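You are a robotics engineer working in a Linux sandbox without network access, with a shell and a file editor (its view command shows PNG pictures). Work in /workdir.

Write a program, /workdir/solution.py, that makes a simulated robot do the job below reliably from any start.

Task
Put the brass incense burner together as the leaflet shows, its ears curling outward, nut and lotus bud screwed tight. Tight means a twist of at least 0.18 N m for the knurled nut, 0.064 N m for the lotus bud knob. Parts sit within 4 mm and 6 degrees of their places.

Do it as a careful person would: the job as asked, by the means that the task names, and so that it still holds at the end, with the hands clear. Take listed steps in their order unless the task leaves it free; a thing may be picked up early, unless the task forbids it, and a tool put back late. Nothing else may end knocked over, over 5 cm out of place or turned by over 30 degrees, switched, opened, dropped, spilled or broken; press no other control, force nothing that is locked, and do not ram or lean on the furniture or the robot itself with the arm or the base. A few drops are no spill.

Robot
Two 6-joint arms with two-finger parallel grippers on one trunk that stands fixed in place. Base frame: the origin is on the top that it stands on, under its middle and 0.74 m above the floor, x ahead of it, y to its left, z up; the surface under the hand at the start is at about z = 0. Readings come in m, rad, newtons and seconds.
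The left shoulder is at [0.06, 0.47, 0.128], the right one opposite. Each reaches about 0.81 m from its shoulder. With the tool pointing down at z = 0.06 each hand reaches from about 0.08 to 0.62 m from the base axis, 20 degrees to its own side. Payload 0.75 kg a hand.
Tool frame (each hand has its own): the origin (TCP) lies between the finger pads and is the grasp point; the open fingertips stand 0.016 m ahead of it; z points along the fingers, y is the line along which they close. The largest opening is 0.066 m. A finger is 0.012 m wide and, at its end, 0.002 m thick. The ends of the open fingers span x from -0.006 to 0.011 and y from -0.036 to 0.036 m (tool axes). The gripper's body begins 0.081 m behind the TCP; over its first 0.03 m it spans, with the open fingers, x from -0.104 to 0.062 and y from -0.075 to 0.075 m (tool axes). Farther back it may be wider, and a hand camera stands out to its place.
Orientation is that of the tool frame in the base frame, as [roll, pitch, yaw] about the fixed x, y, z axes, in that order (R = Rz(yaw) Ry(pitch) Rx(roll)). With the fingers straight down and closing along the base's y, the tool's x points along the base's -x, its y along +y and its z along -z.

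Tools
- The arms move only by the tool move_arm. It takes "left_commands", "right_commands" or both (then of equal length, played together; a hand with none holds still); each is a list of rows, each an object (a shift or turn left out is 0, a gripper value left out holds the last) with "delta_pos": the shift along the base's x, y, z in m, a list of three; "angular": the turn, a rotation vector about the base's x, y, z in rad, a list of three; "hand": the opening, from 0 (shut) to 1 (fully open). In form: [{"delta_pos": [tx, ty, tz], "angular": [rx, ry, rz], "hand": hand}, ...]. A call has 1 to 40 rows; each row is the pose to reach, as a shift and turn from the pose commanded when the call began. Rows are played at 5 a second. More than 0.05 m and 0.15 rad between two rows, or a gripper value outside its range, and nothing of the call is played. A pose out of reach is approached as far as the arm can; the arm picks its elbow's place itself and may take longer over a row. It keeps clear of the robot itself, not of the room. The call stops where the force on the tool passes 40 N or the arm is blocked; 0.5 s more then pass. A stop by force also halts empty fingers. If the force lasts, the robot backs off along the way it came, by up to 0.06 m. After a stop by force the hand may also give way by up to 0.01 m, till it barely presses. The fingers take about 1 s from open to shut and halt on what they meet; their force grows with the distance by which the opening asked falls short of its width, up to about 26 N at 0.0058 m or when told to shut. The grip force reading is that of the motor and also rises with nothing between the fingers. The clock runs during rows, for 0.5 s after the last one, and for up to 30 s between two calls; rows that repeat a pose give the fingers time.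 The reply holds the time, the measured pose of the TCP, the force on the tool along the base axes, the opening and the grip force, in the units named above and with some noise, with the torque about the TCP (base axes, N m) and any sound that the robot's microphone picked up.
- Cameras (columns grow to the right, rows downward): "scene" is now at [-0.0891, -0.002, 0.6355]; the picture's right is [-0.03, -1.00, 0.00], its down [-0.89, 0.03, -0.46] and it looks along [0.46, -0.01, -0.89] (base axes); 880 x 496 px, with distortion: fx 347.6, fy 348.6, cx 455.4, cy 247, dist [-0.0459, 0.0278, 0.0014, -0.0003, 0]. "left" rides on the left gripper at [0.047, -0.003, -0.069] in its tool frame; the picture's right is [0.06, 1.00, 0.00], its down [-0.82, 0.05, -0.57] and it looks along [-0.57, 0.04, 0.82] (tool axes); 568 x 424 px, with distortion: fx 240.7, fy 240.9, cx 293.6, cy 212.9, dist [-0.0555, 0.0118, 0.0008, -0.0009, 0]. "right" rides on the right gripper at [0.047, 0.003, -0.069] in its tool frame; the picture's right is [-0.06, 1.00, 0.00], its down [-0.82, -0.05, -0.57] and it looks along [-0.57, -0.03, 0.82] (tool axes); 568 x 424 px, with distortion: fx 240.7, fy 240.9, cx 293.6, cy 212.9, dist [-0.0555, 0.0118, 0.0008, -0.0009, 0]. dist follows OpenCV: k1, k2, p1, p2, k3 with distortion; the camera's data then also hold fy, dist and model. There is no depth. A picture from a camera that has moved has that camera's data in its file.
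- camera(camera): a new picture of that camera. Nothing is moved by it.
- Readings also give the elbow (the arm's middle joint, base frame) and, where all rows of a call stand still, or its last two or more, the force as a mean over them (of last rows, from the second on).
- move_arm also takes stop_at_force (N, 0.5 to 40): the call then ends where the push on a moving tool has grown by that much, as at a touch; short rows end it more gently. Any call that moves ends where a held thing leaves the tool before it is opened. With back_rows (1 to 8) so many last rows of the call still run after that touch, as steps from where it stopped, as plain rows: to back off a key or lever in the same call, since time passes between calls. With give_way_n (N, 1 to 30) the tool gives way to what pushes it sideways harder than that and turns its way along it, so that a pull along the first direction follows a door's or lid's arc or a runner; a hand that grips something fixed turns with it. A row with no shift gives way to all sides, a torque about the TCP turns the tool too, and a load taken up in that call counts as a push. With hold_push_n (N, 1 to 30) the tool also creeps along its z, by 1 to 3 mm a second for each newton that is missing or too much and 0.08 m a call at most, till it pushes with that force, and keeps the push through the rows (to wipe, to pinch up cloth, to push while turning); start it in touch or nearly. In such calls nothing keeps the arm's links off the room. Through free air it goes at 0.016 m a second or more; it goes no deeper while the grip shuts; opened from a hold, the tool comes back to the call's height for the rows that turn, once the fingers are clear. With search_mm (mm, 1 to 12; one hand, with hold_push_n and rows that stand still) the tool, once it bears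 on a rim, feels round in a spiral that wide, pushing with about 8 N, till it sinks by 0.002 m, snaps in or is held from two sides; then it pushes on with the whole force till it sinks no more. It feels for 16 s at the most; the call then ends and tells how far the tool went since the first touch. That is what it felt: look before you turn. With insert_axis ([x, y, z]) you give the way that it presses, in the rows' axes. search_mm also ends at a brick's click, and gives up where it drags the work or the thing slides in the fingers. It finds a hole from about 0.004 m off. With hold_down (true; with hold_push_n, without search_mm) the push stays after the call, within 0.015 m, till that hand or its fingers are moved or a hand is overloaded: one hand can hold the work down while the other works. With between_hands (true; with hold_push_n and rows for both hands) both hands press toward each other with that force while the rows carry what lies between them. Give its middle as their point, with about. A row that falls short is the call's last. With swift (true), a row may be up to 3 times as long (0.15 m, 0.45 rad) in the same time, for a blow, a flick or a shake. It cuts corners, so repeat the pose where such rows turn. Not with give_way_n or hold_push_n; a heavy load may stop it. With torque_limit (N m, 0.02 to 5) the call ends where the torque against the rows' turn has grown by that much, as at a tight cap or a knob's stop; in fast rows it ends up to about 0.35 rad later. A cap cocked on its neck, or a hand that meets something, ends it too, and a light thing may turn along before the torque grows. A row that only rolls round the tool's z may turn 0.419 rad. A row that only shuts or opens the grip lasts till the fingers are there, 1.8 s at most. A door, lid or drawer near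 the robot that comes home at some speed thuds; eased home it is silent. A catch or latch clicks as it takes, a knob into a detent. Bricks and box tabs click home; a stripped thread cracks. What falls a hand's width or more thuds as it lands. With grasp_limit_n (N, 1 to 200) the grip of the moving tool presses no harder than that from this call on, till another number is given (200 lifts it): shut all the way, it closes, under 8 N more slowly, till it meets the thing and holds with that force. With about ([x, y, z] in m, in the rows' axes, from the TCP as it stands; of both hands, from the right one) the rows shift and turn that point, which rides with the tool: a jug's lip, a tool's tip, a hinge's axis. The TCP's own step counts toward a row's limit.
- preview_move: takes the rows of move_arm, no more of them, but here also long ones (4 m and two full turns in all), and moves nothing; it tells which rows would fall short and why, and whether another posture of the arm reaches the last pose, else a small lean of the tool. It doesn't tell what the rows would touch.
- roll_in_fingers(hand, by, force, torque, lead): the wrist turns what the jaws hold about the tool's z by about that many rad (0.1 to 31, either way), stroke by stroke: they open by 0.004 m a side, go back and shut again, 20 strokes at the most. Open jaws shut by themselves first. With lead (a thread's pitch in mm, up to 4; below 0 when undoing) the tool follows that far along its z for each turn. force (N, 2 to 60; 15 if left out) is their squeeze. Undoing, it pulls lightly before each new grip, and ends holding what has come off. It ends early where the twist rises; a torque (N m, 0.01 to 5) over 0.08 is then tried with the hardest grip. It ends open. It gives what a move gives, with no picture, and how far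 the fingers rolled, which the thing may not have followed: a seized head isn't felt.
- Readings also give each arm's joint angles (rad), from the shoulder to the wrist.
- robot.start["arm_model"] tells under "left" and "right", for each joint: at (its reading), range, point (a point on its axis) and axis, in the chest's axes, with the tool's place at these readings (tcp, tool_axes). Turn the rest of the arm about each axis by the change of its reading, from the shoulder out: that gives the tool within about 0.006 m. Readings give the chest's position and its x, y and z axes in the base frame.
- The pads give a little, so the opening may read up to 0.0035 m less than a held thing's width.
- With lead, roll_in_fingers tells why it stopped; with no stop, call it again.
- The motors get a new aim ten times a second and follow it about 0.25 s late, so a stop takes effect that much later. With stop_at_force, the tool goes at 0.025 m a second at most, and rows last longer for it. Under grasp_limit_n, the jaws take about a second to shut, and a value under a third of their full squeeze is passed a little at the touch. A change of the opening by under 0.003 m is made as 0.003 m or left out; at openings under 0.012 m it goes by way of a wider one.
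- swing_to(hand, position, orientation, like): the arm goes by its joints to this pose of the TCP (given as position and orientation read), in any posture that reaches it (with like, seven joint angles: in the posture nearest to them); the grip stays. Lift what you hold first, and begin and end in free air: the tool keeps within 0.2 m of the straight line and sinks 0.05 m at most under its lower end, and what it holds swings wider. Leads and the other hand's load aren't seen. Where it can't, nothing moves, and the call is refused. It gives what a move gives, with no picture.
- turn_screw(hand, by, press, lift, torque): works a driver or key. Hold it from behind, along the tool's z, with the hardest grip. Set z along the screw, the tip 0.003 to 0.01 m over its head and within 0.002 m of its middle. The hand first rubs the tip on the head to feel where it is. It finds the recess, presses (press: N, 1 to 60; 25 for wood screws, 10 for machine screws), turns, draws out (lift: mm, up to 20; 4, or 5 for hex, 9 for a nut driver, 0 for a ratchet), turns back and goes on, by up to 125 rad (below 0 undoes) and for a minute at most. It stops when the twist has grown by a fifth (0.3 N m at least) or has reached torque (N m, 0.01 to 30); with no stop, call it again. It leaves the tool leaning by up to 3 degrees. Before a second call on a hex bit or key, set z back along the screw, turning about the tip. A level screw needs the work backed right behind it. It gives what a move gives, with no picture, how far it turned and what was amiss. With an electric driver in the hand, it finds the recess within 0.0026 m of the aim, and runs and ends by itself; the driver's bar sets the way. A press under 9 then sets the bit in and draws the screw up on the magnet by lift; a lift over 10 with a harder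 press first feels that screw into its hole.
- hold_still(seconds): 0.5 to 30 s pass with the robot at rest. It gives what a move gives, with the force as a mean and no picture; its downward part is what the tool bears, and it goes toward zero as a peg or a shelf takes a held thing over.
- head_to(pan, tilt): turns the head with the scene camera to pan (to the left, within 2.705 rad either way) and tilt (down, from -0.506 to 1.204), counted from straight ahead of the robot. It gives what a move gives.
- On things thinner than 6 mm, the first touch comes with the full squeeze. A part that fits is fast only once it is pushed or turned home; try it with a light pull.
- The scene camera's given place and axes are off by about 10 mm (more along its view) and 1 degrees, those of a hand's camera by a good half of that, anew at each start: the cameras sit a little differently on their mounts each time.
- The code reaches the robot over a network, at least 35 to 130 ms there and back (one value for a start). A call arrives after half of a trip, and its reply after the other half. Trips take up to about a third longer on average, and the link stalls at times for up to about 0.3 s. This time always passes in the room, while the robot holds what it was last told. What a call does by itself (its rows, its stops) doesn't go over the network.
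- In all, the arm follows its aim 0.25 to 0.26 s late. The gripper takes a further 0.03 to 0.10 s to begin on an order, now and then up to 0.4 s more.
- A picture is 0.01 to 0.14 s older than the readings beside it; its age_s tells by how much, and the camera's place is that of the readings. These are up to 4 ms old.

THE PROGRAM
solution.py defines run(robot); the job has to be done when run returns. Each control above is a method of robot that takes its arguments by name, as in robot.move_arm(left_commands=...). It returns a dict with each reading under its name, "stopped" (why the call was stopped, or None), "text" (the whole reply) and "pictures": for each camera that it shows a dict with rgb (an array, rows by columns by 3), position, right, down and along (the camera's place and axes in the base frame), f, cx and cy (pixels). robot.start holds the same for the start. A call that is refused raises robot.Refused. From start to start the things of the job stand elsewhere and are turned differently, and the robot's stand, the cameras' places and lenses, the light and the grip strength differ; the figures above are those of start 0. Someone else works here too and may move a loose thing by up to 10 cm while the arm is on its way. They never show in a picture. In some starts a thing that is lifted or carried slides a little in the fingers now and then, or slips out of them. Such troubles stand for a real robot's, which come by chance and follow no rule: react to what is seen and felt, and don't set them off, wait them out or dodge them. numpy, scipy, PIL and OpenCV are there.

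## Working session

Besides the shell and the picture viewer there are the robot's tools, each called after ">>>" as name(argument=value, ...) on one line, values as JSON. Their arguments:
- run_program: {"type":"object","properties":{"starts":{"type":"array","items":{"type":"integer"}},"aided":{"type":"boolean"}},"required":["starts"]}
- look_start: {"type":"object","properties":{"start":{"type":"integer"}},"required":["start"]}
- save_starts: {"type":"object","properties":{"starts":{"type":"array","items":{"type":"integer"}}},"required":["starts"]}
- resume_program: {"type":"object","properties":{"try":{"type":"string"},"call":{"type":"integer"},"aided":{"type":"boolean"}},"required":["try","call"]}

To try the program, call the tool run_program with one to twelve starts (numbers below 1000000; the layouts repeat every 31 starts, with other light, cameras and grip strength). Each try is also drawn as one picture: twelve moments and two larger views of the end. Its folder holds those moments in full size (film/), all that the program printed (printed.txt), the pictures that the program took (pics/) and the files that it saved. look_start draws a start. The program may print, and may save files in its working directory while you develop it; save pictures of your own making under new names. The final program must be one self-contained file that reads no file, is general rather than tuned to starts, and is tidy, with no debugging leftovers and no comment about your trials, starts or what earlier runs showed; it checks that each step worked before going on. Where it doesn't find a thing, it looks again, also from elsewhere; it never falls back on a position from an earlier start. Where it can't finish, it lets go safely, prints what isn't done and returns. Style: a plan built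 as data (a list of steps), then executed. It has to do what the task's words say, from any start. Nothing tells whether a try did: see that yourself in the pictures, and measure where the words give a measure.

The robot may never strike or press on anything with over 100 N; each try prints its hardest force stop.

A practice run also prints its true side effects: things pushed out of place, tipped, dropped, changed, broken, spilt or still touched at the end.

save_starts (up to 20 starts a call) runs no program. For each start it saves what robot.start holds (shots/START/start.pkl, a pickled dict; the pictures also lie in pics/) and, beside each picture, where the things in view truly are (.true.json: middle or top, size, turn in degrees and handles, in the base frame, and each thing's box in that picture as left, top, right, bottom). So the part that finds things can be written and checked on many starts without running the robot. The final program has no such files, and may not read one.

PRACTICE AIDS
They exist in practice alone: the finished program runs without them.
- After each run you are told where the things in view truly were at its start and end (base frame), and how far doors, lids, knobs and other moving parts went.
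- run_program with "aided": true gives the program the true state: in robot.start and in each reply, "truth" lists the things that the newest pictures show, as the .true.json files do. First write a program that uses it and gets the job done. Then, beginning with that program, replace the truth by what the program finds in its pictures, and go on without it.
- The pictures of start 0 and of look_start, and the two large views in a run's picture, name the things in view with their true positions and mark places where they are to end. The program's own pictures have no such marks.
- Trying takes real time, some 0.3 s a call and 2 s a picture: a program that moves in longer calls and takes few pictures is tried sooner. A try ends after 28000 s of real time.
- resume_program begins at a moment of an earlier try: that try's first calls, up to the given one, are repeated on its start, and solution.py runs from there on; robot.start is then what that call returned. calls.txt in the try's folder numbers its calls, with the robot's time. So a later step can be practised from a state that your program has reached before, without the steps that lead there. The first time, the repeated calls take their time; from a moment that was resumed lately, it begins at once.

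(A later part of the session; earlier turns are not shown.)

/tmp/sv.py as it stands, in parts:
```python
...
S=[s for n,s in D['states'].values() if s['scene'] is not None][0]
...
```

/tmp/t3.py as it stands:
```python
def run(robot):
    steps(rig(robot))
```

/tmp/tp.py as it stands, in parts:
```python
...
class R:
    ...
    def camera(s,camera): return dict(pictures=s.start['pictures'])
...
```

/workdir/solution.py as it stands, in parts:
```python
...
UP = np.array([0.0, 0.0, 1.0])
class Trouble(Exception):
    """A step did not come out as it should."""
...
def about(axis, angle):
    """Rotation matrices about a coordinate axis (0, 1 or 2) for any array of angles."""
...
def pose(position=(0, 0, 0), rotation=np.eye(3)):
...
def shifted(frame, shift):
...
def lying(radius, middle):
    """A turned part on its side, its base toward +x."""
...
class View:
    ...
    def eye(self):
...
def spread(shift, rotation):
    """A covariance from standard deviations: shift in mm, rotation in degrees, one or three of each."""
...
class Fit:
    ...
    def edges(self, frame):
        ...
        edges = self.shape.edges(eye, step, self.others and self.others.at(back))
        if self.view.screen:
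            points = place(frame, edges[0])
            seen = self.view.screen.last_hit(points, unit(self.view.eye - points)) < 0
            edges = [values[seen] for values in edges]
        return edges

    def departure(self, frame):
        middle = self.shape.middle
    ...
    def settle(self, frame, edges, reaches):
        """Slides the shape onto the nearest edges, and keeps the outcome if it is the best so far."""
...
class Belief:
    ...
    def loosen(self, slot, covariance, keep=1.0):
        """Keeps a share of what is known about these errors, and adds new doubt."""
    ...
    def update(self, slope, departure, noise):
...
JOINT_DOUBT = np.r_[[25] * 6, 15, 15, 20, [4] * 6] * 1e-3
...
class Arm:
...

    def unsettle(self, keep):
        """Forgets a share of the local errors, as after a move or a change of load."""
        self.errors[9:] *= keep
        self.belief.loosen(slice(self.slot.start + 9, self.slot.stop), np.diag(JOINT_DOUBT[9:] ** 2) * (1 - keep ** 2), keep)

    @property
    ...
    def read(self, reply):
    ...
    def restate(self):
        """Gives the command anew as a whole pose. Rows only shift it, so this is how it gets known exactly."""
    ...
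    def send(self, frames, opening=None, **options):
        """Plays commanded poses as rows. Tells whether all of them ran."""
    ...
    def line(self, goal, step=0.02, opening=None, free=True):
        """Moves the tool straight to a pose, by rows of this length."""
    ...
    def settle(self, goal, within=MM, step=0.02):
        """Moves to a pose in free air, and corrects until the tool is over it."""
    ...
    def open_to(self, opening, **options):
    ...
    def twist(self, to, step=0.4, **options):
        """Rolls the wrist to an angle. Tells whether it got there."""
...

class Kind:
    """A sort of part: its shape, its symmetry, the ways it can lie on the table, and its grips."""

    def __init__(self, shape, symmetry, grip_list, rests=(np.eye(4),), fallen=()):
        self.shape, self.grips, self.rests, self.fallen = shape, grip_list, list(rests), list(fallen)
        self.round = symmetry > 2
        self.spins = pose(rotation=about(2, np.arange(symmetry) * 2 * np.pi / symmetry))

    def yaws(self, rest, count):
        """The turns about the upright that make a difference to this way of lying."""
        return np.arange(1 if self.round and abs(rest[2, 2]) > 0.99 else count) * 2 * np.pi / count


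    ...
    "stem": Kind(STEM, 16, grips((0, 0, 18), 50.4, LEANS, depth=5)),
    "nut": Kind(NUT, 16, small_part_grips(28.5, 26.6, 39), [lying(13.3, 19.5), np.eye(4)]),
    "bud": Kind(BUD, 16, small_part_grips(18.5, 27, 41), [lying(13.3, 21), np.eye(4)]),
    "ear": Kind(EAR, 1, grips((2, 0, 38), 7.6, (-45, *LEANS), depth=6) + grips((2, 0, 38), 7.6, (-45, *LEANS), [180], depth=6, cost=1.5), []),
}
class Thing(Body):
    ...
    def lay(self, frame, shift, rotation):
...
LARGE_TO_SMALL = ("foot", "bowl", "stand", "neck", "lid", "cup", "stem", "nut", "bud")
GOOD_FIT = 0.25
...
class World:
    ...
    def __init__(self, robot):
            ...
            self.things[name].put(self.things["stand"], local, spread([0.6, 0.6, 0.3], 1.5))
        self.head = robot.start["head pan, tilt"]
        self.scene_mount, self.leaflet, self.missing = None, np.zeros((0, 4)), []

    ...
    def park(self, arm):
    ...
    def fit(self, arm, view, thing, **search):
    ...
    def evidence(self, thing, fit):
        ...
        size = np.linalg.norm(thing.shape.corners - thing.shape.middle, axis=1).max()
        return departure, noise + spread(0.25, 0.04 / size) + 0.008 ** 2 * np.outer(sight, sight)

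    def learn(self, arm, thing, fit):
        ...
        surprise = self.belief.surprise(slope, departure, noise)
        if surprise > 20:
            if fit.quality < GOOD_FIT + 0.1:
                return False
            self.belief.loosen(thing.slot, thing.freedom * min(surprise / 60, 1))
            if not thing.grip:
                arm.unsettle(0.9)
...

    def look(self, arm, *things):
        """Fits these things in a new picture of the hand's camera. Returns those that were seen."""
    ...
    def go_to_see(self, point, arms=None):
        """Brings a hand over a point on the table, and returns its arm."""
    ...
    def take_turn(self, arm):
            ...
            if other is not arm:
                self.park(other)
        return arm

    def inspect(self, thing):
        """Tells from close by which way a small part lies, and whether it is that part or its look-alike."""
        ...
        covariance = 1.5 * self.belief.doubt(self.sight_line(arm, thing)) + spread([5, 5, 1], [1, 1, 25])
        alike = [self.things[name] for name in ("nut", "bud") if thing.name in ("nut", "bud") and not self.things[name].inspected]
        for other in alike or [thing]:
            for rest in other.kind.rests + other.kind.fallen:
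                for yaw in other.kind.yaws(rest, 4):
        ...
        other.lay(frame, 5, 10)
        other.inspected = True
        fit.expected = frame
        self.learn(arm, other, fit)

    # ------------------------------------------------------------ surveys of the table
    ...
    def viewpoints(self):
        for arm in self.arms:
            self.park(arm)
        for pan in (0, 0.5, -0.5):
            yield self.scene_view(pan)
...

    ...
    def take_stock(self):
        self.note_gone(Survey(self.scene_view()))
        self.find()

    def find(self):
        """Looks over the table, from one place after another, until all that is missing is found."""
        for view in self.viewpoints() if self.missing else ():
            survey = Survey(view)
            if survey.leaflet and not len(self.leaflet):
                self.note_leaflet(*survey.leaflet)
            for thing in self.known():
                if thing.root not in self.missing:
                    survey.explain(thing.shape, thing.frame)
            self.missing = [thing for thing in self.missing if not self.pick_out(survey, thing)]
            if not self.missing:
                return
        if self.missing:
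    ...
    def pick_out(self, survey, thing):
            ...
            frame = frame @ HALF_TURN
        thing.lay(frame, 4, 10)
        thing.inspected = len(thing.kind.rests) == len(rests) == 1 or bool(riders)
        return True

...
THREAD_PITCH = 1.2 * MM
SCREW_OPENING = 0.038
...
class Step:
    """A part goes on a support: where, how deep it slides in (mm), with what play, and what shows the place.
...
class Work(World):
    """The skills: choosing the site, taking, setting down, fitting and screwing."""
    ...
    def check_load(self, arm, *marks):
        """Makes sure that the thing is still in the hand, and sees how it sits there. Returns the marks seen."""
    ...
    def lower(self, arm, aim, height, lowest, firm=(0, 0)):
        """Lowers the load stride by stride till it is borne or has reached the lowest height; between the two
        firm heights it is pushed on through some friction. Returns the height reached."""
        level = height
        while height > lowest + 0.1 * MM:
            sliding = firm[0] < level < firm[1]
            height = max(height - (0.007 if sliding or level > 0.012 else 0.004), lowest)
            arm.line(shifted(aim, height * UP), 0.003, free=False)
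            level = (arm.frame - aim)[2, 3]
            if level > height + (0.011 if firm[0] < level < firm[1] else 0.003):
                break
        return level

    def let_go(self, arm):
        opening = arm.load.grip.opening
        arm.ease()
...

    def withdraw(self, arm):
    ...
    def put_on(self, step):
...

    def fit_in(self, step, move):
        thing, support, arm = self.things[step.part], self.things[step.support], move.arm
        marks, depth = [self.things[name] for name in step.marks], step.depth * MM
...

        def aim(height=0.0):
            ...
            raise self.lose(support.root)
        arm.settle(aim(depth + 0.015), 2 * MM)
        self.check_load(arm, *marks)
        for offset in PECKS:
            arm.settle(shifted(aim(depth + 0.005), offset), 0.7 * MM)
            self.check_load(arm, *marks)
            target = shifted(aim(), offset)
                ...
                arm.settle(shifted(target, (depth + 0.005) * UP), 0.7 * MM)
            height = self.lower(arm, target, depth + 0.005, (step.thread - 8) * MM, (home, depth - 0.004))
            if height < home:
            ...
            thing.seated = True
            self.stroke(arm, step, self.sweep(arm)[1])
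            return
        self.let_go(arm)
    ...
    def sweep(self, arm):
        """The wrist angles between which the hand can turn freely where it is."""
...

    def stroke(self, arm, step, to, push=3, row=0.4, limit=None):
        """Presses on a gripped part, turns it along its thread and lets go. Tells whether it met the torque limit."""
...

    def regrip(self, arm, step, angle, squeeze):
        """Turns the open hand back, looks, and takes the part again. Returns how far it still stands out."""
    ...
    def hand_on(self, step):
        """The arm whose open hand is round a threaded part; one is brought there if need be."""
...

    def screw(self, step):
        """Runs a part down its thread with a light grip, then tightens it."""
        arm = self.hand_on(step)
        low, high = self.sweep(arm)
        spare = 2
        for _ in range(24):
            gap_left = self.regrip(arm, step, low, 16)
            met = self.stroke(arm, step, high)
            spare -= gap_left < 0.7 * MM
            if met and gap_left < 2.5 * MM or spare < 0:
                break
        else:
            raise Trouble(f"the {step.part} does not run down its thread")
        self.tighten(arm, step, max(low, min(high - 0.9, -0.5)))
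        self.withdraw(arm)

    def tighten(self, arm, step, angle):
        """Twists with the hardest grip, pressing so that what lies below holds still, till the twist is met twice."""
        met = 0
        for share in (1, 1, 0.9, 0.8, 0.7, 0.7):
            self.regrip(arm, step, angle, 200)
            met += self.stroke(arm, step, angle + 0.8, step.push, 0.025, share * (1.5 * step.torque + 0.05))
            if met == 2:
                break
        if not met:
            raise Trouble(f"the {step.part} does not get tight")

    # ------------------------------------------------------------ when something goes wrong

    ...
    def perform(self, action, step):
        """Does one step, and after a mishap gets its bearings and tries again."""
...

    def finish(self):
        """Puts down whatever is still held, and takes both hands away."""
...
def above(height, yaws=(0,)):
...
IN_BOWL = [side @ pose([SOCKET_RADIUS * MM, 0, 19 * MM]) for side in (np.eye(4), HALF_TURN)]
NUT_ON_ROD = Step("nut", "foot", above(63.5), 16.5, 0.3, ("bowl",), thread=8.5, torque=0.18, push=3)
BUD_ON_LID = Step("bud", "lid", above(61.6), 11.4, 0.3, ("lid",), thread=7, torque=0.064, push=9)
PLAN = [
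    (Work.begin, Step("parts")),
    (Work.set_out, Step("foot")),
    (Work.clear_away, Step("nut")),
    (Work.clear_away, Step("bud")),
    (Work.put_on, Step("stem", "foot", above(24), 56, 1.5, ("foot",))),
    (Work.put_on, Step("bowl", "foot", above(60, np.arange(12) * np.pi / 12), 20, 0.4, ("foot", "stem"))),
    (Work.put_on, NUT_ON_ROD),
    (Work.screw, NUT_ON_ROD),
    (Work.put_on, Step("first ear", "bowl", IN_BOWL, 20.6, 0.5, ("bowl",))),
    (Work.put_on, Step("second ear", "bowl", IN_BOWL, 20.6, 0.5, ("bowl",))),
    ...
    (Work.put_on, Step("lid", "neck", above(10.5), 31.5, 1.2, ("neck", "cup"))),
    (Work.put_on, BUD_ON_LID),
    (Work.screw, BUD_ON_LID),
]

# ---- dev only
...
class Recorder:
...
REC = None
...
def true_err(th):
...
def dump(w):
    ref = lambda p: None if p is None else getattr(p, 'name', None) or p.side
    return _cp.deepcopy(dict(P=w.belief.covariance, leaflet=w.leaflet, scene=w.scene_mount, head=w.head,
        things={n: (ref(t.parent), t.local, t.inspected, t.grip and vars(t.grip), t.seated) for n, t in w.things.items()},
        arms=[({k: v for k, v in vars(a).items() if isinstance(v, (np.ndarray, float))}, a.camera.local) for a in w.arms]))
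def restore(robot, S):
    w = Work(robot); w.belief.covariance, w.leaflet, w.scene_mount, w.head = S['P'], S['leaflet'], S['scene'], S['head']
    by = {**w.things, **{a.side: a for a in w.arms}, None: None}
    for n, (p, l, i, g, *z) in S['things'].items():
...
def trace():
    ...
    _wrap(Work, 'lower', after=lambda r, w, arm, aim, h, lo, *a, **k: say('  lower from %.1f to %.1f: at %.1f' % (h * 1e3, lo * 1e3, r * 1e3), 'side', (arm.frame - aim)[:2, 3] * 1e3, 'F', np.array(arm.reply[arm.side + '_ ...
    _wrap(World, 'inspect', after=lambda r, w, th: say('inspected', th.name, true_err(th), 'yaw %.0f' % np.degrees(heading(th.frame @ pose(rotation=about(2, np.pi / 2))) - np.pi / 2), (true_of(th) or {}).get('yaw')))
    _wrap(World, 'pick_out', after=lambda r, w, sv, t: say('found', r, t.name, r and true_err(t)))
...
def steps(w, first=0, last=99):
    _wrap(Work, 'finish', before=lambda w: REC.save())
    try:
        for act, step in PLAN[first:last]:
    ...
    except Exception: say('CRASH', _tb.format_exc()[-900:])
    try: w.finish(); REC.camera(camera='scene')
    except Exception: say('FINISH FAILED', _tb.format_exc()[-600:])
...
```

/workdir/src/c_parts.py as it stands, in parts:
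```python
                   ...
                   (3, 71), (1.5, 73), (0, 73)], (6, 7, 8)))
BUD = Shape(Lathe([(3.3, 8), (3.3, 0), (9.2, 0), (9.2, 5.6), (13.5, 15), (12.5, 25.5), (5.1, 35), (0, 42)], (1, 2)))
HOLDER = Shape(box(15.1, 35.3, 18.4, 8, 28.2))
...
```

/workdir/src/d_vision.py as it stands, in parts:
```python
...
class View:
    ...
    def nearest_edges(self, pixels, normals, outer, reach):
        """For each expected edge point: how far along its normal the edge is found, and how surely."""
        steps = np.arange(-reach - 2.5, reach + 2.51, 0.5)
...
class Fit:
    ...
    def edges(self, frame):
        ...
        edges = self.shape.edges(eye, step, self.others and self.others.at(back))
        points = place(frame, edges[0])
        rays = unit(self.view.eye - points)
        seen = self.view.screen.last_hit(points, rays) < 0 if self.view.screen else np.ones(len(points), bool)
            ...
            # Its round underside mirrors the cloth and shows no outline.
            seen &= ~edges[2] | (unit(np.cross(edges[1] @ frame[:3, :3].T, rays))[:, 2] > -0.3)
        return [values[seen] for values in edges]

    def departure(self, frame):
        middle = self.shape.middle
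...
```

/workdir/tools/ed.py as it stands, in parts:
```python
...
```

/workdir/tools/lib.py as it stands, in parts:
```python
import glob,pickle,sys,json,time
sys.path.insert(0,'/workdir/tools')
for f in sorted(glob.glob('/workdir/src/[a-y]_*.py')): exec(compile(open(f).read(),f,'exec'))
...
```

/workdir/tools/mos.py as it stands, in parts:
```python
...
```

View /tmp/o.png

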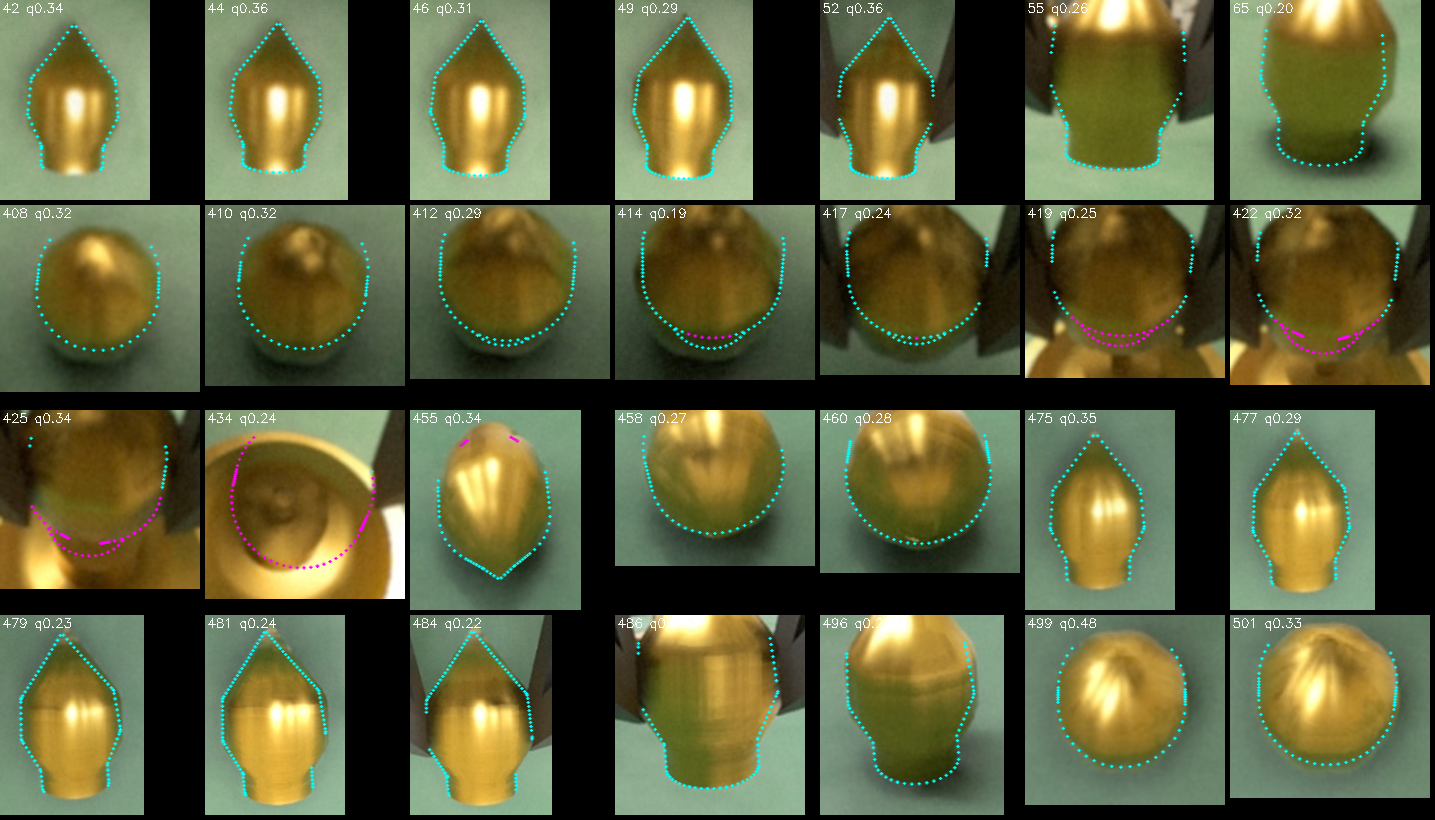

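```bash
cd /workdir/tools; python - <<'E'
from ed import *
sub(V,"unit(np.cross(edges[1] @ frame[:3, :3].T, rays))[:, 2] > -0.3","unit(np.cross(rays, edges[1] @ frame[:3, :3].T))[:, 2] > -0.3")
E
cat > /tmp/prof.py <<'E'
import sys; sys.path.insert(0,'/workdir/tools')
from lib import *
import lib
name=sys.argv[1]; Z=[];O=[];C=[]
for ri,run in enumerate(sys.argv[2:]):
    D=load(run)
    for N in [n for n in D['notes'] if n['name']==name and n['q']>.27]:
        c=N['call']; eye=place(inverse(N['frame']),N['cam'][:3,3]); d=eye-KINDS[name].shape.middle
        if abs(unit(d)[2])>.55: continue
        v=View(pic_of(D['log'][c][2]),N['cam'],screen=fingers(N['width']).at(N['tool']))
        f=Fit(v,KINDS[name].shape,N['expected'],N['prior']); f.frame=N['frame']
        P,T,o=f.shape.edges(eye,.5*MM); k=o&(abs(T[:,2])>.3)&(v.screen.last_hit(place(f.frame,P),unit(v.eye-place(f.frame,P)))<0); P,T=P[k],T[k]
        px,nm=v.normals(place(f.frame,P),T@f.frame[:3,:3].T); off,w=v.nearest_edges(px,nm,np.ones(len(P),bool),5)
        mm=off*np.linalg.norm(eye-P,axis=1)/v.focal[0]*1e3*((px-v.centre)**2).sum(1).clip(0).__truediv__(v.focal[0]**2).__add__(1)**-.75
        k=w>.4; Z+=list(P[k,2]*1e3); O+=list(np.hypot(P[k,0],P[k,1])*1e3+mm[k]/abs(T[k,2])); C+=[ri]*k.sum()
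Z,O=np.array(Z),np.array(O)
for z in range(0,43,2):
    k=abs(Z-z)<1
    if k.any(): print(z,k.sum(),np.percentile(O[k],[20,50,80]).round(1))
cv2.imwrite('/tmp/o.png',scatter(Z,O,C,size=(1000,420)))
E
OMP_NUM_THREADS=1 python /tmp/prof.py bud 020_start1 020_start3 020_start4 016_start0
```

```text
0 96 [8.9 9.  9.1]
2 179 [8.9 9.  9.1]
4 194 [8.9 9.1 9.2]
6 199 [ 9.5  9.7 10. ]
8 270 [10.5 10.9 11.3]
10 206 [11.7 12.  12.4]
12 239 [11.8 12.6 13.2]
14 148 [12.1 13.  13.5]
16 133 [12.4 13.3 13.5]
18 149 [12.5 13.2 13.6]
20 176 [12.9 13.3 13.6]
22 195 [12.7 13.3 13.5]
24 202 [12.6 12.9 13.2]
26 253 [11.4 11.9 12.4]
28 255 [ 9.8 10.3 10.9]
30 251 [8.4 8.9 9.3]
32 250 [7.  7.4 7.9]
34 220 [5.5 6.  6.5]
36 211 [4.  4.5 5. ]
38 163 [2.5 3.  3.5]
40 115 [1.  1.6 2. ]
42 12 [0.5 0.7 1. ]
```

View /tmp/o.png

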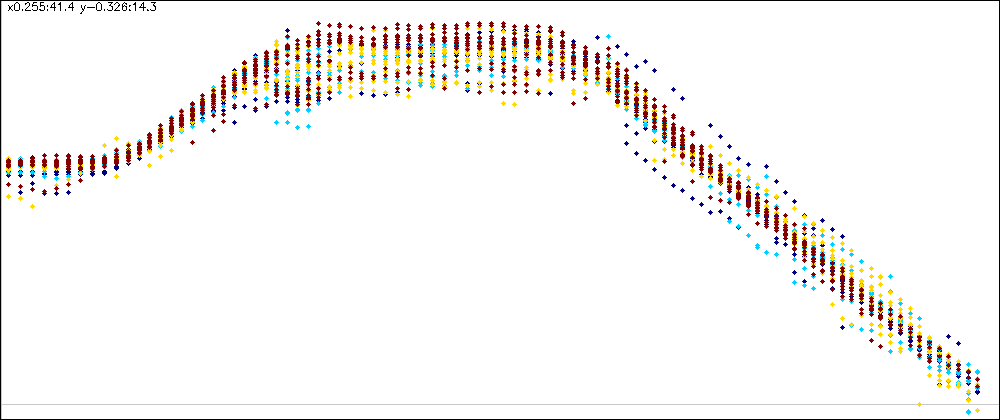

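```bash
cd /workdir/tools; python - <<'E'
from ed import *
sub(C,"(9.2, 0), (9.2, 5.6), (13.5, 15), (12.5, 25.5), (5.1, 35), (0, 42)]","(9, 0), (9, 4.8), (13.2, 12.3), (13.2, 24.2), (0, 42.2)]")
E
OMP_NUM_THREADS=1 python /tmp/refit.py bud 020_start1 020_start3 020_start4 | cut -c10- | sed 's/  */ /g' | head -60
```

```text
1 42 up -0.0 old q0.37 [-1.6 -4.4 -3. ] new q0.49 n63 [-1.7 -4.4 -2.7] [ 0.2 -0.1]
1 44 up 0.0 old q0.35 [-0.2 0. -0.2] new q0.44 n73 [-0.2 -0. -0. ] [0.7 0.4]
1 46 up 0.0 old q0.31 [-0. 0.4 -0.1] new q0.38 n83 [-0. 0.4 -0.2] [0.7 0.5]
1 49 up 0.0 old q0.28 [-0.9 -0.9 1.9] new q0.33 n97 [-0.2 -0.3 -0.2] [1. 0.6]
1 52 held up 0.0 old q0.36 [-0.1 0.7 -0.2] new q0.46 n81 [-0. 0.7 -0.4] [0.9 0.4]
1 55 held up 1.0 old q0.29 [ 0.2 0.9 -2.3] new q0.31 n56 [ 0.1 0.4 -2.8] [-3.7 4.1]
1 65 up 1.0 old q0.28 [ 0.9 1.5 -1.7] new q0.34 n56 [ 0.9 1.3 -1.6] [-1.1 -2.2]
1 408 up 1.0 old q0.36 [ 0.8 0.5 -0.5] new q0.36 n52 [0.7 0.7 2.4] [-1.1 0.2]
1 410 up 1.0 old q0.33 [ 0.1 -0.1 -0.2] new q0.31 n62 [ 0.1 -0.1 1.2] [-0.7 0.1]
1 412 up 1.0 old q0.26 [0. 0. 1.9] new q0.31 n68 [ 0. -0. 2.2] [-0.2 -0.4]
1 414 up 1.0 old q0.31 [-0.4 0.8 3. ] new q0.42 n90 [-0.2 1.3 6.1] [0.1 1.5]
1 417 held up 1.0 old q0.38 [-0.4 1.4 8.3] new q0.44 n85 [-0.2 0.9 5.3] [0.4 1.6]
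1 419 held up 1.0 old q0.43 [ 0.1 -0.3 -1.1] new q0.43 n103 [ 0.1 -0.3 -1.1] [-0.4 -0.9]
1 422 held up 1.0 old q0.40 [ 0.1 -0. -0. ] new q0.41 n105 [ 0.1 -0.4 -2.5] [-0.8 -0.5]
1 425 held up 1.0 old q0.38 [ 0.1 -0.2 -1. ] new q0.40 n104 [ 0. -0.3 -2.2] [-1.2 -0.1]
1 434 up 1.0 old q0.26 [ 4.3 -6.3 6.5] new q0.34 n80 [ 4.6 -6.4 5.2] [ 0.9 -0.7]
3 455 up 0.0 old q0.36 [0.2 2.5 2.7] new q0.40 n50 [0.3 3.4 3.9] [-0.1 1.6]
3 458 up 0.0 old q0.28 [0.2 0.5 0.5] new q0.36 n54 [0.1 1. 1.8] [ 0.1 -0.4]
3 460 up 0.0 old q0.31 [-0.7 0.8 4. ] new q0.46 n56 [-0.1 0.6 2.3] [-0. -0.2]
3 475 up 0.0 old q0.40 [-0.3 -3.6 -0.6] new q0.50 n65 [-0.3 -3.6 -0.6] [0.1 0.3]
3 477 up 0.0 old q0.38 [-0.2 -0.5 -0.5] new q0.48 n83 [-0.2 -0.5 -0.5] [0. 0.7]
3 479 up 0.0 old q0.31 [ 0.2 -0.1 0.3] new q0.40 n95 [ 0.2 -0.2 -0.1] [-0. 0.8]
3 481 up 0.0 old q0.31 [ 0.6 -0.6 1.9] new q0.35 n111 [ 0.2 -1.2 3.9] [-0.2 -0.4]
3 484 held up -0.0 old q0.30 [ 0.4 -0.1 -0. ] new q0.38 n90 [-0.2 -0.6 2.1] [ 0.2 -1.2]
3 486 held up 1.0 old q0.30 [-0.1 0.6 -1.9] new q0.28 n67 [-0.1 0.9 -0.9] [1.2 1. ]
3 496 up 1.0 old q0.33 [-0.1 2.8 -1.8] new q0.46 n58 [-0.5 4.1 3.4] [-0.3 0.1]
3 499 up 1.0 old q0.38 [-1.2 -0.2 1.6] new q0.50 n55 [-1.1 -0.5 1.8] [ 2.3 -0.6]
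3 501 up 1.0 old q0.33 [0. 0.2 1. ] new q0.41 n71 [-0.3 -0.1 -0. ] [ 2.4 -0.4]
3 503 up 1.0 old q0.33 [-0. 0.1 -0.2] new q0.38 n82 [-0.3 -0. -0.3] [2.9 0.3]
3 505 up 1.0 old q0.35 [-0.2 1.1 -0.4] new q0.46 n116 [-0.6 1.4 1.4] [-1.3 1.3]
3 508 held up 1.0 old q0.37 [ 0.2 -1.3 -4.4] new q0.38 n138 [ 0.1 -0.9 -3. ] [-2.8 2.1]
3 510 held up 1.0 old q0.44 [ 0.1 0.2 -0.3] new q0.46 n136 [0.1 0.5 0.6] [-0.2 -0.2]
3 513 held up 1.0 old q0.44 [ 0. 0.1 -0.4] new q0.48 n136 [0. 0.4 0.7] [ 0.3 -0.6]
3 516 held up 1.0 old q0.45 [0. 0.4 1.1] new q0.49 n136 [-0. 0.3 0.7] [ 0.5 -0.6]
3 521 held up 1.0 old q0.46 [0. 0.3 1.1] new q0.49 n136 [-0. 0.2 0.4] [ 0.6 -0.8]
3 529 up 1.0 old q0.55 [-0.2 -0.7 -0.5] new q0.59 n135 [-0.3 -0.5 0.3] [ 0.2 -1.5]
3 541 up 1.0 old q0.56 [-0.4 -0.1 0.4] new q0.56 n125 [-0.2 -0.1 0.2] [ 0.6 -1.9]
3 548 up 1.0 old q0.56 [-0.3 0.1 0.1] new q0.58 n131 [-0. 0. -0.4] [ 0.6 -2. ]
3 555 up 1.0 old q0.57 [-0. -0. -0.2] new q0.55 n136 [ 0. -0.1 -0.6] [ 0.8 -1.9]
3 565 up 1.0 old q0.54 [ 0.1 0.2 -0.4] new q0.53 n127 [ 0.1 0.1 -0.7] [ 0.7 -1.8]
3 572 up 1.0 old q0.52 [ 0. -0. -0.7] new q0.56 n129 [-0. 0.1 -0.4] [-0. -1.8]
3 579 up 1.0 old q0.55 [-0.2 -0.1 -0.9] new q0.61 n129 [-0.2 0.2 0.1] [ 0.2 -1.7]
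3 587 up 1.0 old q0.42 [-0.1 -0.4 -1.6] new q0.42 n140 [-0.2 0.1 -0.2] [-2.2 0.3]
3 597 up 1.0 old q0.42 [-0. -0.3 -0.7] new q0.39 n137 [-0.2 0.1 0.5] [-3. 0.9]
4 415 up -0.0 old q0.49 [-0.1 -1.1 -2.7] new q0.56 n63 [-0.1 -1.2 -2.4] [ 0.1 -0.1]
4 417 up 0.0 old q0.43 [-0.1 0.1 -1.2] new q0.52 n75 [-0.2 0.1 -1.5] [ 0.3 -0.2]
4 419 up 0.0 old q0.42 [ 0.1 -0.2 -0.4] new q0.48 n85 [-0.1 -0.2 -1.2] [ 0.3 -0.3]
4 421 up 0.0 old q0.38 [-0.4 0.1 -0.1] new q0.46 n103 [-0.6 0.3 -1. ] [ 0.4 -0.3]
4 424 held up 0.0 old q0.38 [ 0.2 0.1 -1.1] new q0.46 n96 [ 0.1 0.1 -1.5] [ 0.4 -0.2]
4 426 held up 1.0 old q0.39 [-0.2 0.3 -1.2] new q0.36 n63 [-0.3 0.5 -0.7] [ 0. -1.2]
4 436 up 1.0 old q0.35 [-0.3 2.8 -3.2] new q0.50 n54 [-0.4 4.8 5.8] [0.3 0.2]
4 439 up 1.0 old q0.38 [1. 1.8 2.4] new q0.43 n51 [1.2 1.4 4.3] [0.9 0.6]
4 441 up 1.0 old q0.30 [-0.2 0.2 2.9] new q0.42 n62 [-0. -0.1 2.8] [ 1.3 -0.3]
4 443 up 1.0 old q0.32 [-0.4 0.9 0.6] new q0.42 n66 [-0.1 0.7 -0.4] [ 1.2 -0.5]
4 445 up 1.0 old q0.31 [ 0.3 1.3 -0.7] new q0.43 n101 [ 0.3 1.2 -1.1] [-1. 0.3]
4 449 held up 1.0 old q0.43 [-0.2 1.2 5.5] new q0.44 n91 [-0.1 0.5 1.6] [-1.5 0.1]
4 451 held up 1.0 old q0.44 [-0.1 -0.5 -1.3] new q0.48 n114 [-0. -0.6 -2.7] [-0.3 0. ]
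4 453 held up 1.0 old q0.42 [ 0.1 -1. -5.4] new q0.46 n101 [-0. 0.1 0.5] [0.6 0. ]
4 455 held up 1.0 old q0.47 [ 0. -0. -0.5] new q0.49 n116 [-0. 0.3 1.1] [ 1. -0.3]
4 465 up 1.0 old q0.56 [-0.2 -0.8 -0.9] new q0.55 n128 [-0.2 -0.6 -0.2] [ 0.6 -1.7]
```

View /tmp/o.png

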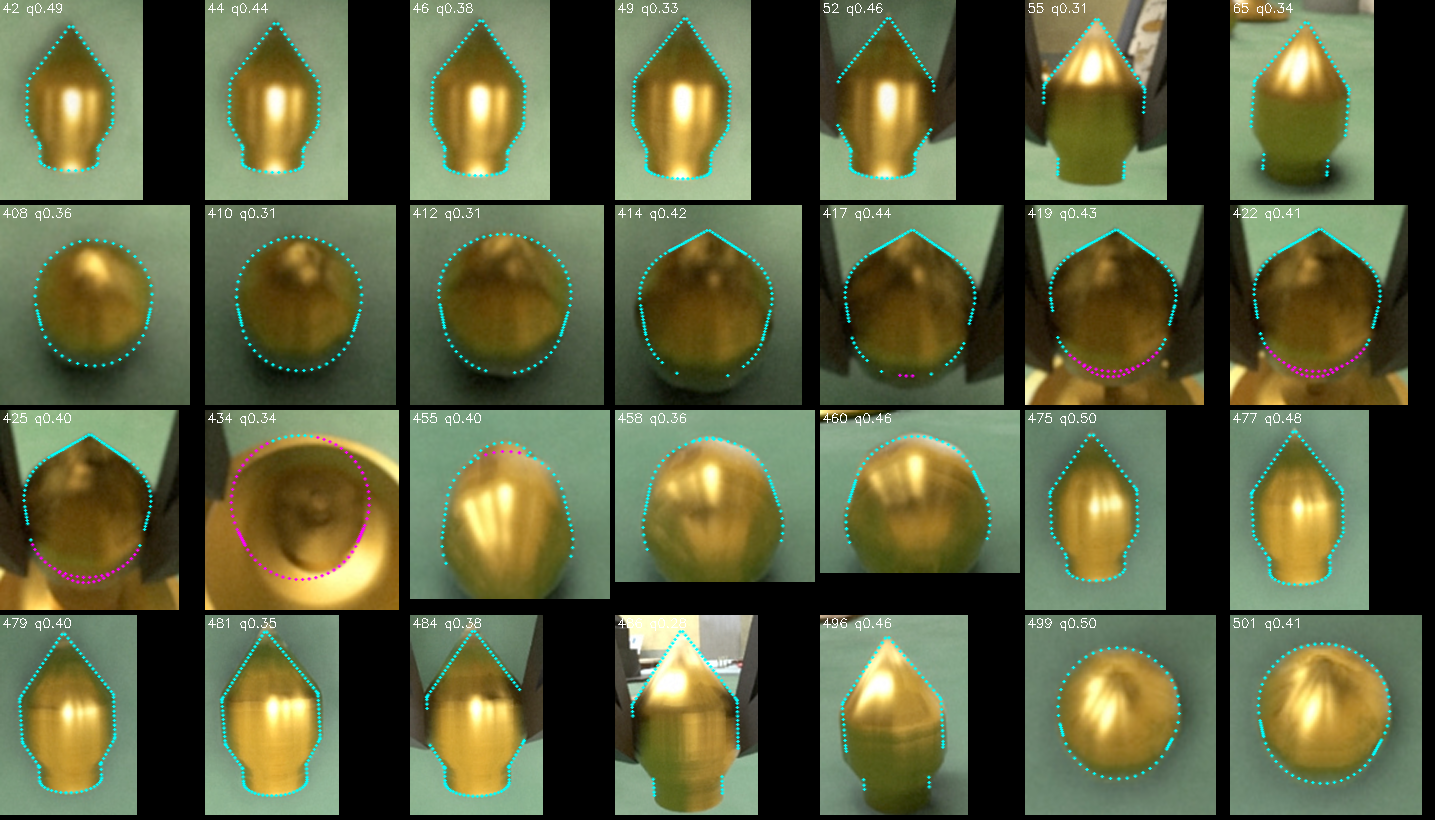

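```bash
cd /workdir/tools; python - <<'E'
from ed import *
cut(V,"        points = place(frame, edges[0])\n        rays = unit(self.view.eye - points)","    def departure","""        if self.view.screen:
            points = place(frame, edges[0])
            seen = self.view.screen.last_hit(points, unit(self.view.eye - points)) < 0
            edges = [values[seen] for values in edges]
        return edges

""")
E
cat > /tmp/dep.py <<'E'
import sys; sys.path.insert(0,'/workdir/tools')
from lib import *
import collections
np.set_printoptions(precision=1,suppress=True,linewidth=200)
T=collections.defaultdict(list)
for run in sys.argv[1:]:
    D=load(run); last={}
    for N in D['notes']:
        k=N['name'].split()[-1]; m=place(N['expected'],KINDS[k].shape.middle); s=m-N['cam'][:3,3]; d=np.linalg.norm(s)
        first=N['held'] and not last.get(k); last[k]=N['held']
        if N['q']>.25 and d<.16 and (first or not N['held']): T[k,first].append((place(N['frame'],KINDS[k].shape.middle)-m)@s/d/d*100)
for k in sorted(T): print(k,len(T[k]),'mean %.1f rms %.1f max %.1f'%(np.mean(T[k]),np.sqrt(np.mean(np.square(T[k]))),np.abs(T[k]).max()), np.array(T[k]) if k[1] else '')
E
python /tmp/dep.py 020_start1 020_start3 020_start4 016_start0
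```

```text
('bowl', False) 75 mean -0.0 rms 0.7 max 2.9 
('bowl', True) 3 mean 0.2 rms 0.8 max 0.9 [-0.9  0.9  0.6]
('bud', False) 74 mean -0.2 rms 1.8 max 7.6 
('bud', True) 8 mean 1.0 rms 4.7 max 9.7 [-0.2  9.7 -0.  -6.1 -1.2  6.6 -1.   0.5]
('cup', False) 16 mean -0.3 rms 0.6 max 1.3 
('cup', True) 3 mean 0.1 rms 0.5 max 0.8 [ 0.8 -0.3 -0.2]
('ear', False) 30 mean -0.3 rms 0.8 max 2.5 
('ear', True) 6 mean -0.7 rms 1.4 max 3.1 [-0.5 -0.1 -0.8  0.8 -3.1 -0.7]
('foot', False) 10 mean 0.2 rms 0.4 max 0.8 
('lid', False) 61 mean -0.7 rms 1.0 max 2.5 
('lid', True) 3 mean 0.3 rms 0.6 max 0.9 [ 0.9 -0.3  0.2]
('neck', False) 27 mean 0.4 rms 0.7 max 2.2 
('neck', True) 3 mean -0.1 rms 0.4 max 0.4 [ 0.4 -0.3 -0.3]
('nut', False) 64 mean -0.3 rms 1.2 max 3.9 
('nut', True) 7 mean 0.6 rms 1.4 max 3.3 [ 0.8 -0.1  3.3 -1.1  0.2  1.2 -0.3]
('stand', False) 1 mean -0.1 rms 0.1 max 0.1 
('stem', False) 15 mean -0.1 rms 0.6 max 1.4 
('stem', True) 3 mean -0.3 rms 0.5 max 0.8 [-0.8  0.  -0.3]
```

```bash
cd /workdir/tools; python - <<'E'
from ed import *
cut(H,"class Kind:","    def yaws",'''class Kind:
    """A sort of part: its shape, its symmetry, its grips, the ways it can lie on the table,
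    and the share by which a fit may misjudge its distance."""

    def __init__(self, shape, symmetry, grip_list, rests=(np.eye(4),), fallen=(), haze=0.008):
        self.shape, self.grips, self.rests, self.fallen, self.haze = shape, grip_list, list(rests), list(fallen), haze
        self.round = symmetry > 2
        self.spins = pose(rotation=about(2, np.arange(symmetry) * 2 * np.pi / symmetry))

''')
sub(H,"[lying(13.3, 19.5), np.eye(4)]),","[lying(13.3, 19.5), np.eye(4)], haze=0.02),")
sub(H,"[lying(13.3, 21), np.eye(4)]),","[lying(13.3, 21), np.eye(4)], haze=0.06),")
sub(H,"cost=1.5), []),","cost=1.5), [], haze=0.015),")
sub(J,"0.008 ** 2 * np.outer(sight, sight)","thing.kind.haze ** 2 * np.outer(sight, sight)")
# moved things
sub(J,"""        if surprise > 20:
            if fit.quality < GOOD_FIT + 0.1:
                return False
""","""        if surprise > 20:
            carried_off = not thing.grip and np.linalg.norm(fit.departure(fit.frame)[:3]) > 0.015
            if carried_off or fit.quality < GOOD_FIT + 0.1:
                return False
""")
sub(G,"""    def unsettle(self, keep):
        \"\"\"Forgets a share of the local errors, as after a move or a change of load.\"\"\"
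        self.errors[9:] *= keep
        self.belief.loosen(slice(self.slot.start + 9, self.slot.stop), np.diag(JOINT_DOUBT[9:] ** 2) * (1 - keep ** 2), keep)
""","""    def unsettle(self, keep, first=9):
        \"\"\"Forgets a share of the local errors, as after a move or a change of load; or, from the first on, of all.\"\"\"
        self.errors[first:] *= keep
        doubt = np.diag(JOINT_DOUBT[first:] ** 2) * (1 - keep ** 2)
        self.belief.loosen(slice(self.slot.start + first, self.slot.stop), doubt, keep)
""")
sub(J,"""        thing.lay(frame, 4, 10)
        thing.inspected""","""        if not first and np.linalg.norm(place(frame, thing.shape.middle) - thing.middle) < 0.01:
            # It has not moved, so the fault lay with the hand that missed it.
            for arm in self.arms:
                arm.unsettle(1 if self.last_arm is not arm else 0.8, first=0)
        thing.lay(frame, 4, 10)
        thing.inspected""")
sub(J,"""            for arm in self.arms:
                arm.unsettle(1 if self.last_arm is not arm else 0.8, first=0)
""","""            self.working_arm.unsettle(0.8, first=0)
""")
sub(J,"""                self.park(other)
        return arm
""","""                self.park(other)
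        self.working_arm = arm
        return arm
""")
sub(J,"""        self.head = robot.start["head pan, tilt"]
""","""        self.head, self.working_arm = robot.start["head pan, tilt"], self.arms[0]
        self.look_alikes = [self.things["nut"], self.things["bud"]]
""")
sub(J,"""        alike = [self.things[name] for name in ("nut", "bud") if thing.name in ("nut", "bud") and not self.things[name].inspected]
        for other in alike or [thing]:
""","""        alike = self.look_alikes if thing in self.look_alikes else [thing]
        for other in alike:
""")
sub(J,"""        other.inspected = True
""","""        other.inspected = True
        if len(alike) > 1:
            self.look_alikes = []
""")
sub(K,"""        self.find()

    # ------------------------------------------------------------ where to build
""","""        self.find()
        for arm in self.arms:
            self.take_bearings(arm)

    def take_bearings(self, arm):
        \"\"\"Learns an arm's errors from a look at the larger things that stand on its side of the table.\"\"\"
        large = [self.things[name] for name in LARGE_TO_SMALL[:-2]]
        ahead = np.array([0.25, arm.shoulder[1] / 4, 0])
        large.sort(key=lambda thing: np.linalg.norm(thing.middle - ahead))
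        self.go_to_see((ahead + large[0].middle + large[1].middle) / 3 * [1, 1, 0] + 0.1 * UP, [arm])
        self.look(arm, *large[:4])

    # ------------------------------------------------------------ where to build
""")
cut(K,"        level = height\n        while height > lowest","    def let_go",'''        level = height
        while height > lowest + 0.1 * MM:
            before, sliding = level, firm[0] < level < firm[1]
            height = max(height - (0.007 if sliding or level > 0.012 else 0.004), lowest)
            arm.line(shifted(aim, height * UP), 0.003, free=False)
            level = (arm.frame - aim)[2, 3]
            lag, push = (0.011, 26) if firm[0] < level < firm[1] else (0.003, 16)
            if level > height + lag or arm.reply[arm.side + "_wrist_force"][2] > push and before - level < 0.002:
                break
        return level

''')
sub(K,"""        arm.settle(aim(depth + 0.015), 2 * MM)
        self.check_load(arm, *marks)
""","""        arm.settle(aim(depth + 0.015), 2 * MM)
        self.check_load(arm, *marks)
        if step.thread:
            self.feel_tip(arm, support, aim(depth))
""")
sub(K,"""    def fit_in(self, step, move):
""","""    def feel_tip(self, arm, support, aim):
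        \"\"\"Rests a threaded part's rim on the tip of its screw: that tells how deep in the hand it sits.\"\"\"
        thing, beside = arm.load, shifted(aim, 6.5 * MM * aim[:3, 1])
        arm.settle(shifted(beside, 0.008 * UP), 1.5 * MM)
        height = self.lower(arm, beside, 0.008, -0.012)
        if abs(height) < 0.007:
            self.belief.loosen(thing.slot, spread([0.5, 0, 1.5], 0))
            slope = thing.slope(thing.frame[:3, 3]) - support.slope(thing.frame[:3, 3])
            self.belief.update(slope[2:3], np.array([-height]), np.eye(1) * (0.4 * MM) ** 2)
        arm.line(shifted(arm.frame, 0.008 * UP), 0.004, free=False)

    def fit_in(self, step, move):
""")
sub(K,"(step.thread - 8) * MM, (home","(step.thread - 6) * MM, (home")
sub(K,"            self.stroke(arm, step, self.sweep(arm)[1])\n","            self.stroke(arm, step, self.sweep(arm)[1], 3)\n")
cut(K,"    def stroke(self","    def regrip",'''    def stroke(self, arm, step, to, push, row=0.4, limit=None):
        """Presses on a gripped part, turns it along its thread and lets go. Tells whether it met the torque limit."""
        thing, start, width = self.things[step.part], arm.reading[5], arm.width
        pressing = {"hold_push_n": push} if push else {}
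        if push:
            arm.send([arm.command] * (2 + push), **pressing)
        arm.twist(to, row, torque_limit=limit or 0.04 + 0.4 * step.torque, **pressing)
        met = "torque" in (arm.reply["stopped"] or "") and abs(arm.width - width) < 1.8 * MM
        thing.local = shifted(thing.local, -THREAD_PITCH * UP * (arm.reading[5] - start) / (2 * np.pi))
        arm.restate()
        arm.open_to(SCREW_OPENING)
        return met

''')
cut(K,"    def screw(self","    # ------------------------------------------------------------ when something",'''    def screw(self, step):
        """Puts a part on its thread, runs it down with long strokes and tightens it."""
        self.put_on(step)
        arm = self.hand_on(step)
        low, high = self.sweep(arm)
        push, squeeze = (3, 200) if step.push > 3 else (0, 16)
        spare = 2
        for _ in range(24):
            gap_left = self.regrip(arm, step, low, squeeze)
            met = self.stroke(arm, step, high, push)
            spare -= gap_left < 0.7 * MM
            if met and gap_left < 2.5 * MM or spare < 0:
                if self.tighten(arm, step, max(low, min(high - 0.9, -0.5))):
                    return self.withdraw(arm)
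                spare = 1
        raise Trouble(f"the {step.part} does not get tight")

    def tighten(self, arm, step, angle):
        """Twists with the hardest grip, pressing so that what lies below holds still, till the twist is met twice."""
        met = 0
        for share in (1, 1, 0.85, 0.7, 0.7):
            self.regrip(arm, step, angle, 200)
            met += self.stroke(arm, step, angle + 0.8, step.push, 0.025, share * (1.5 * step.torque + 0.05))
            if met == 2:
                return True
        return False

''')
cut(L,"NUT_ON_ROD = ","PLAN = [","")
sub(L,"""    (Work.put_on, NUT_ON_ROD),
    (Work.screw, NUT_ON_ROD),
""","""    (Work.screw, Step("nut", "foot", above(63.5), 16.5, 0.3, ("bowl",), thread=8.5, torque=0.18, push=3)),
""")
sub(L,"""    (Work.put_on, BUD_ON_LID),
    (Work.screw, BUD_ON_LID),
]
""","""    (Work.screw, Step("bud", "lid", above(61.6), 11.4, 0.3, ("lid",), thread=7, torque=0.064, push=9)),
]


def run(robot):
    work = Work(robot)
    for done, (action, step) in enumerate(PLAN):
        try:
            work.perform(action, step)
        except Trouble as reason:
            left = [step.part for _, step in PLAN[done:] if step.support]
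            print(f"Stopped: {reason}. Not done: {', '.join(left)}.")
            break
    else:
        print("The burner is put together, with nut and bud tight.")
    try:
        work.perform(Work.finish, None)
    except Trouble as reason:
        print(f"The hands are not clear: {reason}.")
""")
sub(K,"    def finish(self):","    def finish(self, _):")
sub(DEV,"    _wrap(Work, 'finish', before=lambda w: REC.save())\n","")
sub(DEV,"    try: w.finish(); REC.camera(camera='scene')","    REC.save()\n    try: w.perform(Work.finish, None); REC.camera(camera='scene')")
sub(DEV,"head=w.head,\n","head=w.head, alikes=[t.name for t in w.look_alikes],\n")
sub(DEV,"    by = {**w.things","    w.look_alikes = [w.things[n] for n in S.get('alikes', [])]\n    by = {**w.things")
sub(DEV,"    _wrap(World, 'inspect',","    _wrap(Work, 'feel_tip', after=lambda r, w, a, s, aim: say('  felt', true_err(a.load), '|', true_err(s)))\n    _wrap(World, 'inspect',")
E
cat mk.sh; cd ..; tools/mk.sh /tmp/t3.py; python -c "import ast;ast.parse(open('solution.py').read())"
cp /tmp/q6.py /tmp/refit.py /tmp/sv.py tools/
```

```text
#!/bin/sh
cd /workdir; cat src/[a-y]_*.py tools/devrig.py $1 > solution.py; python -m py_compile solution.py
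```

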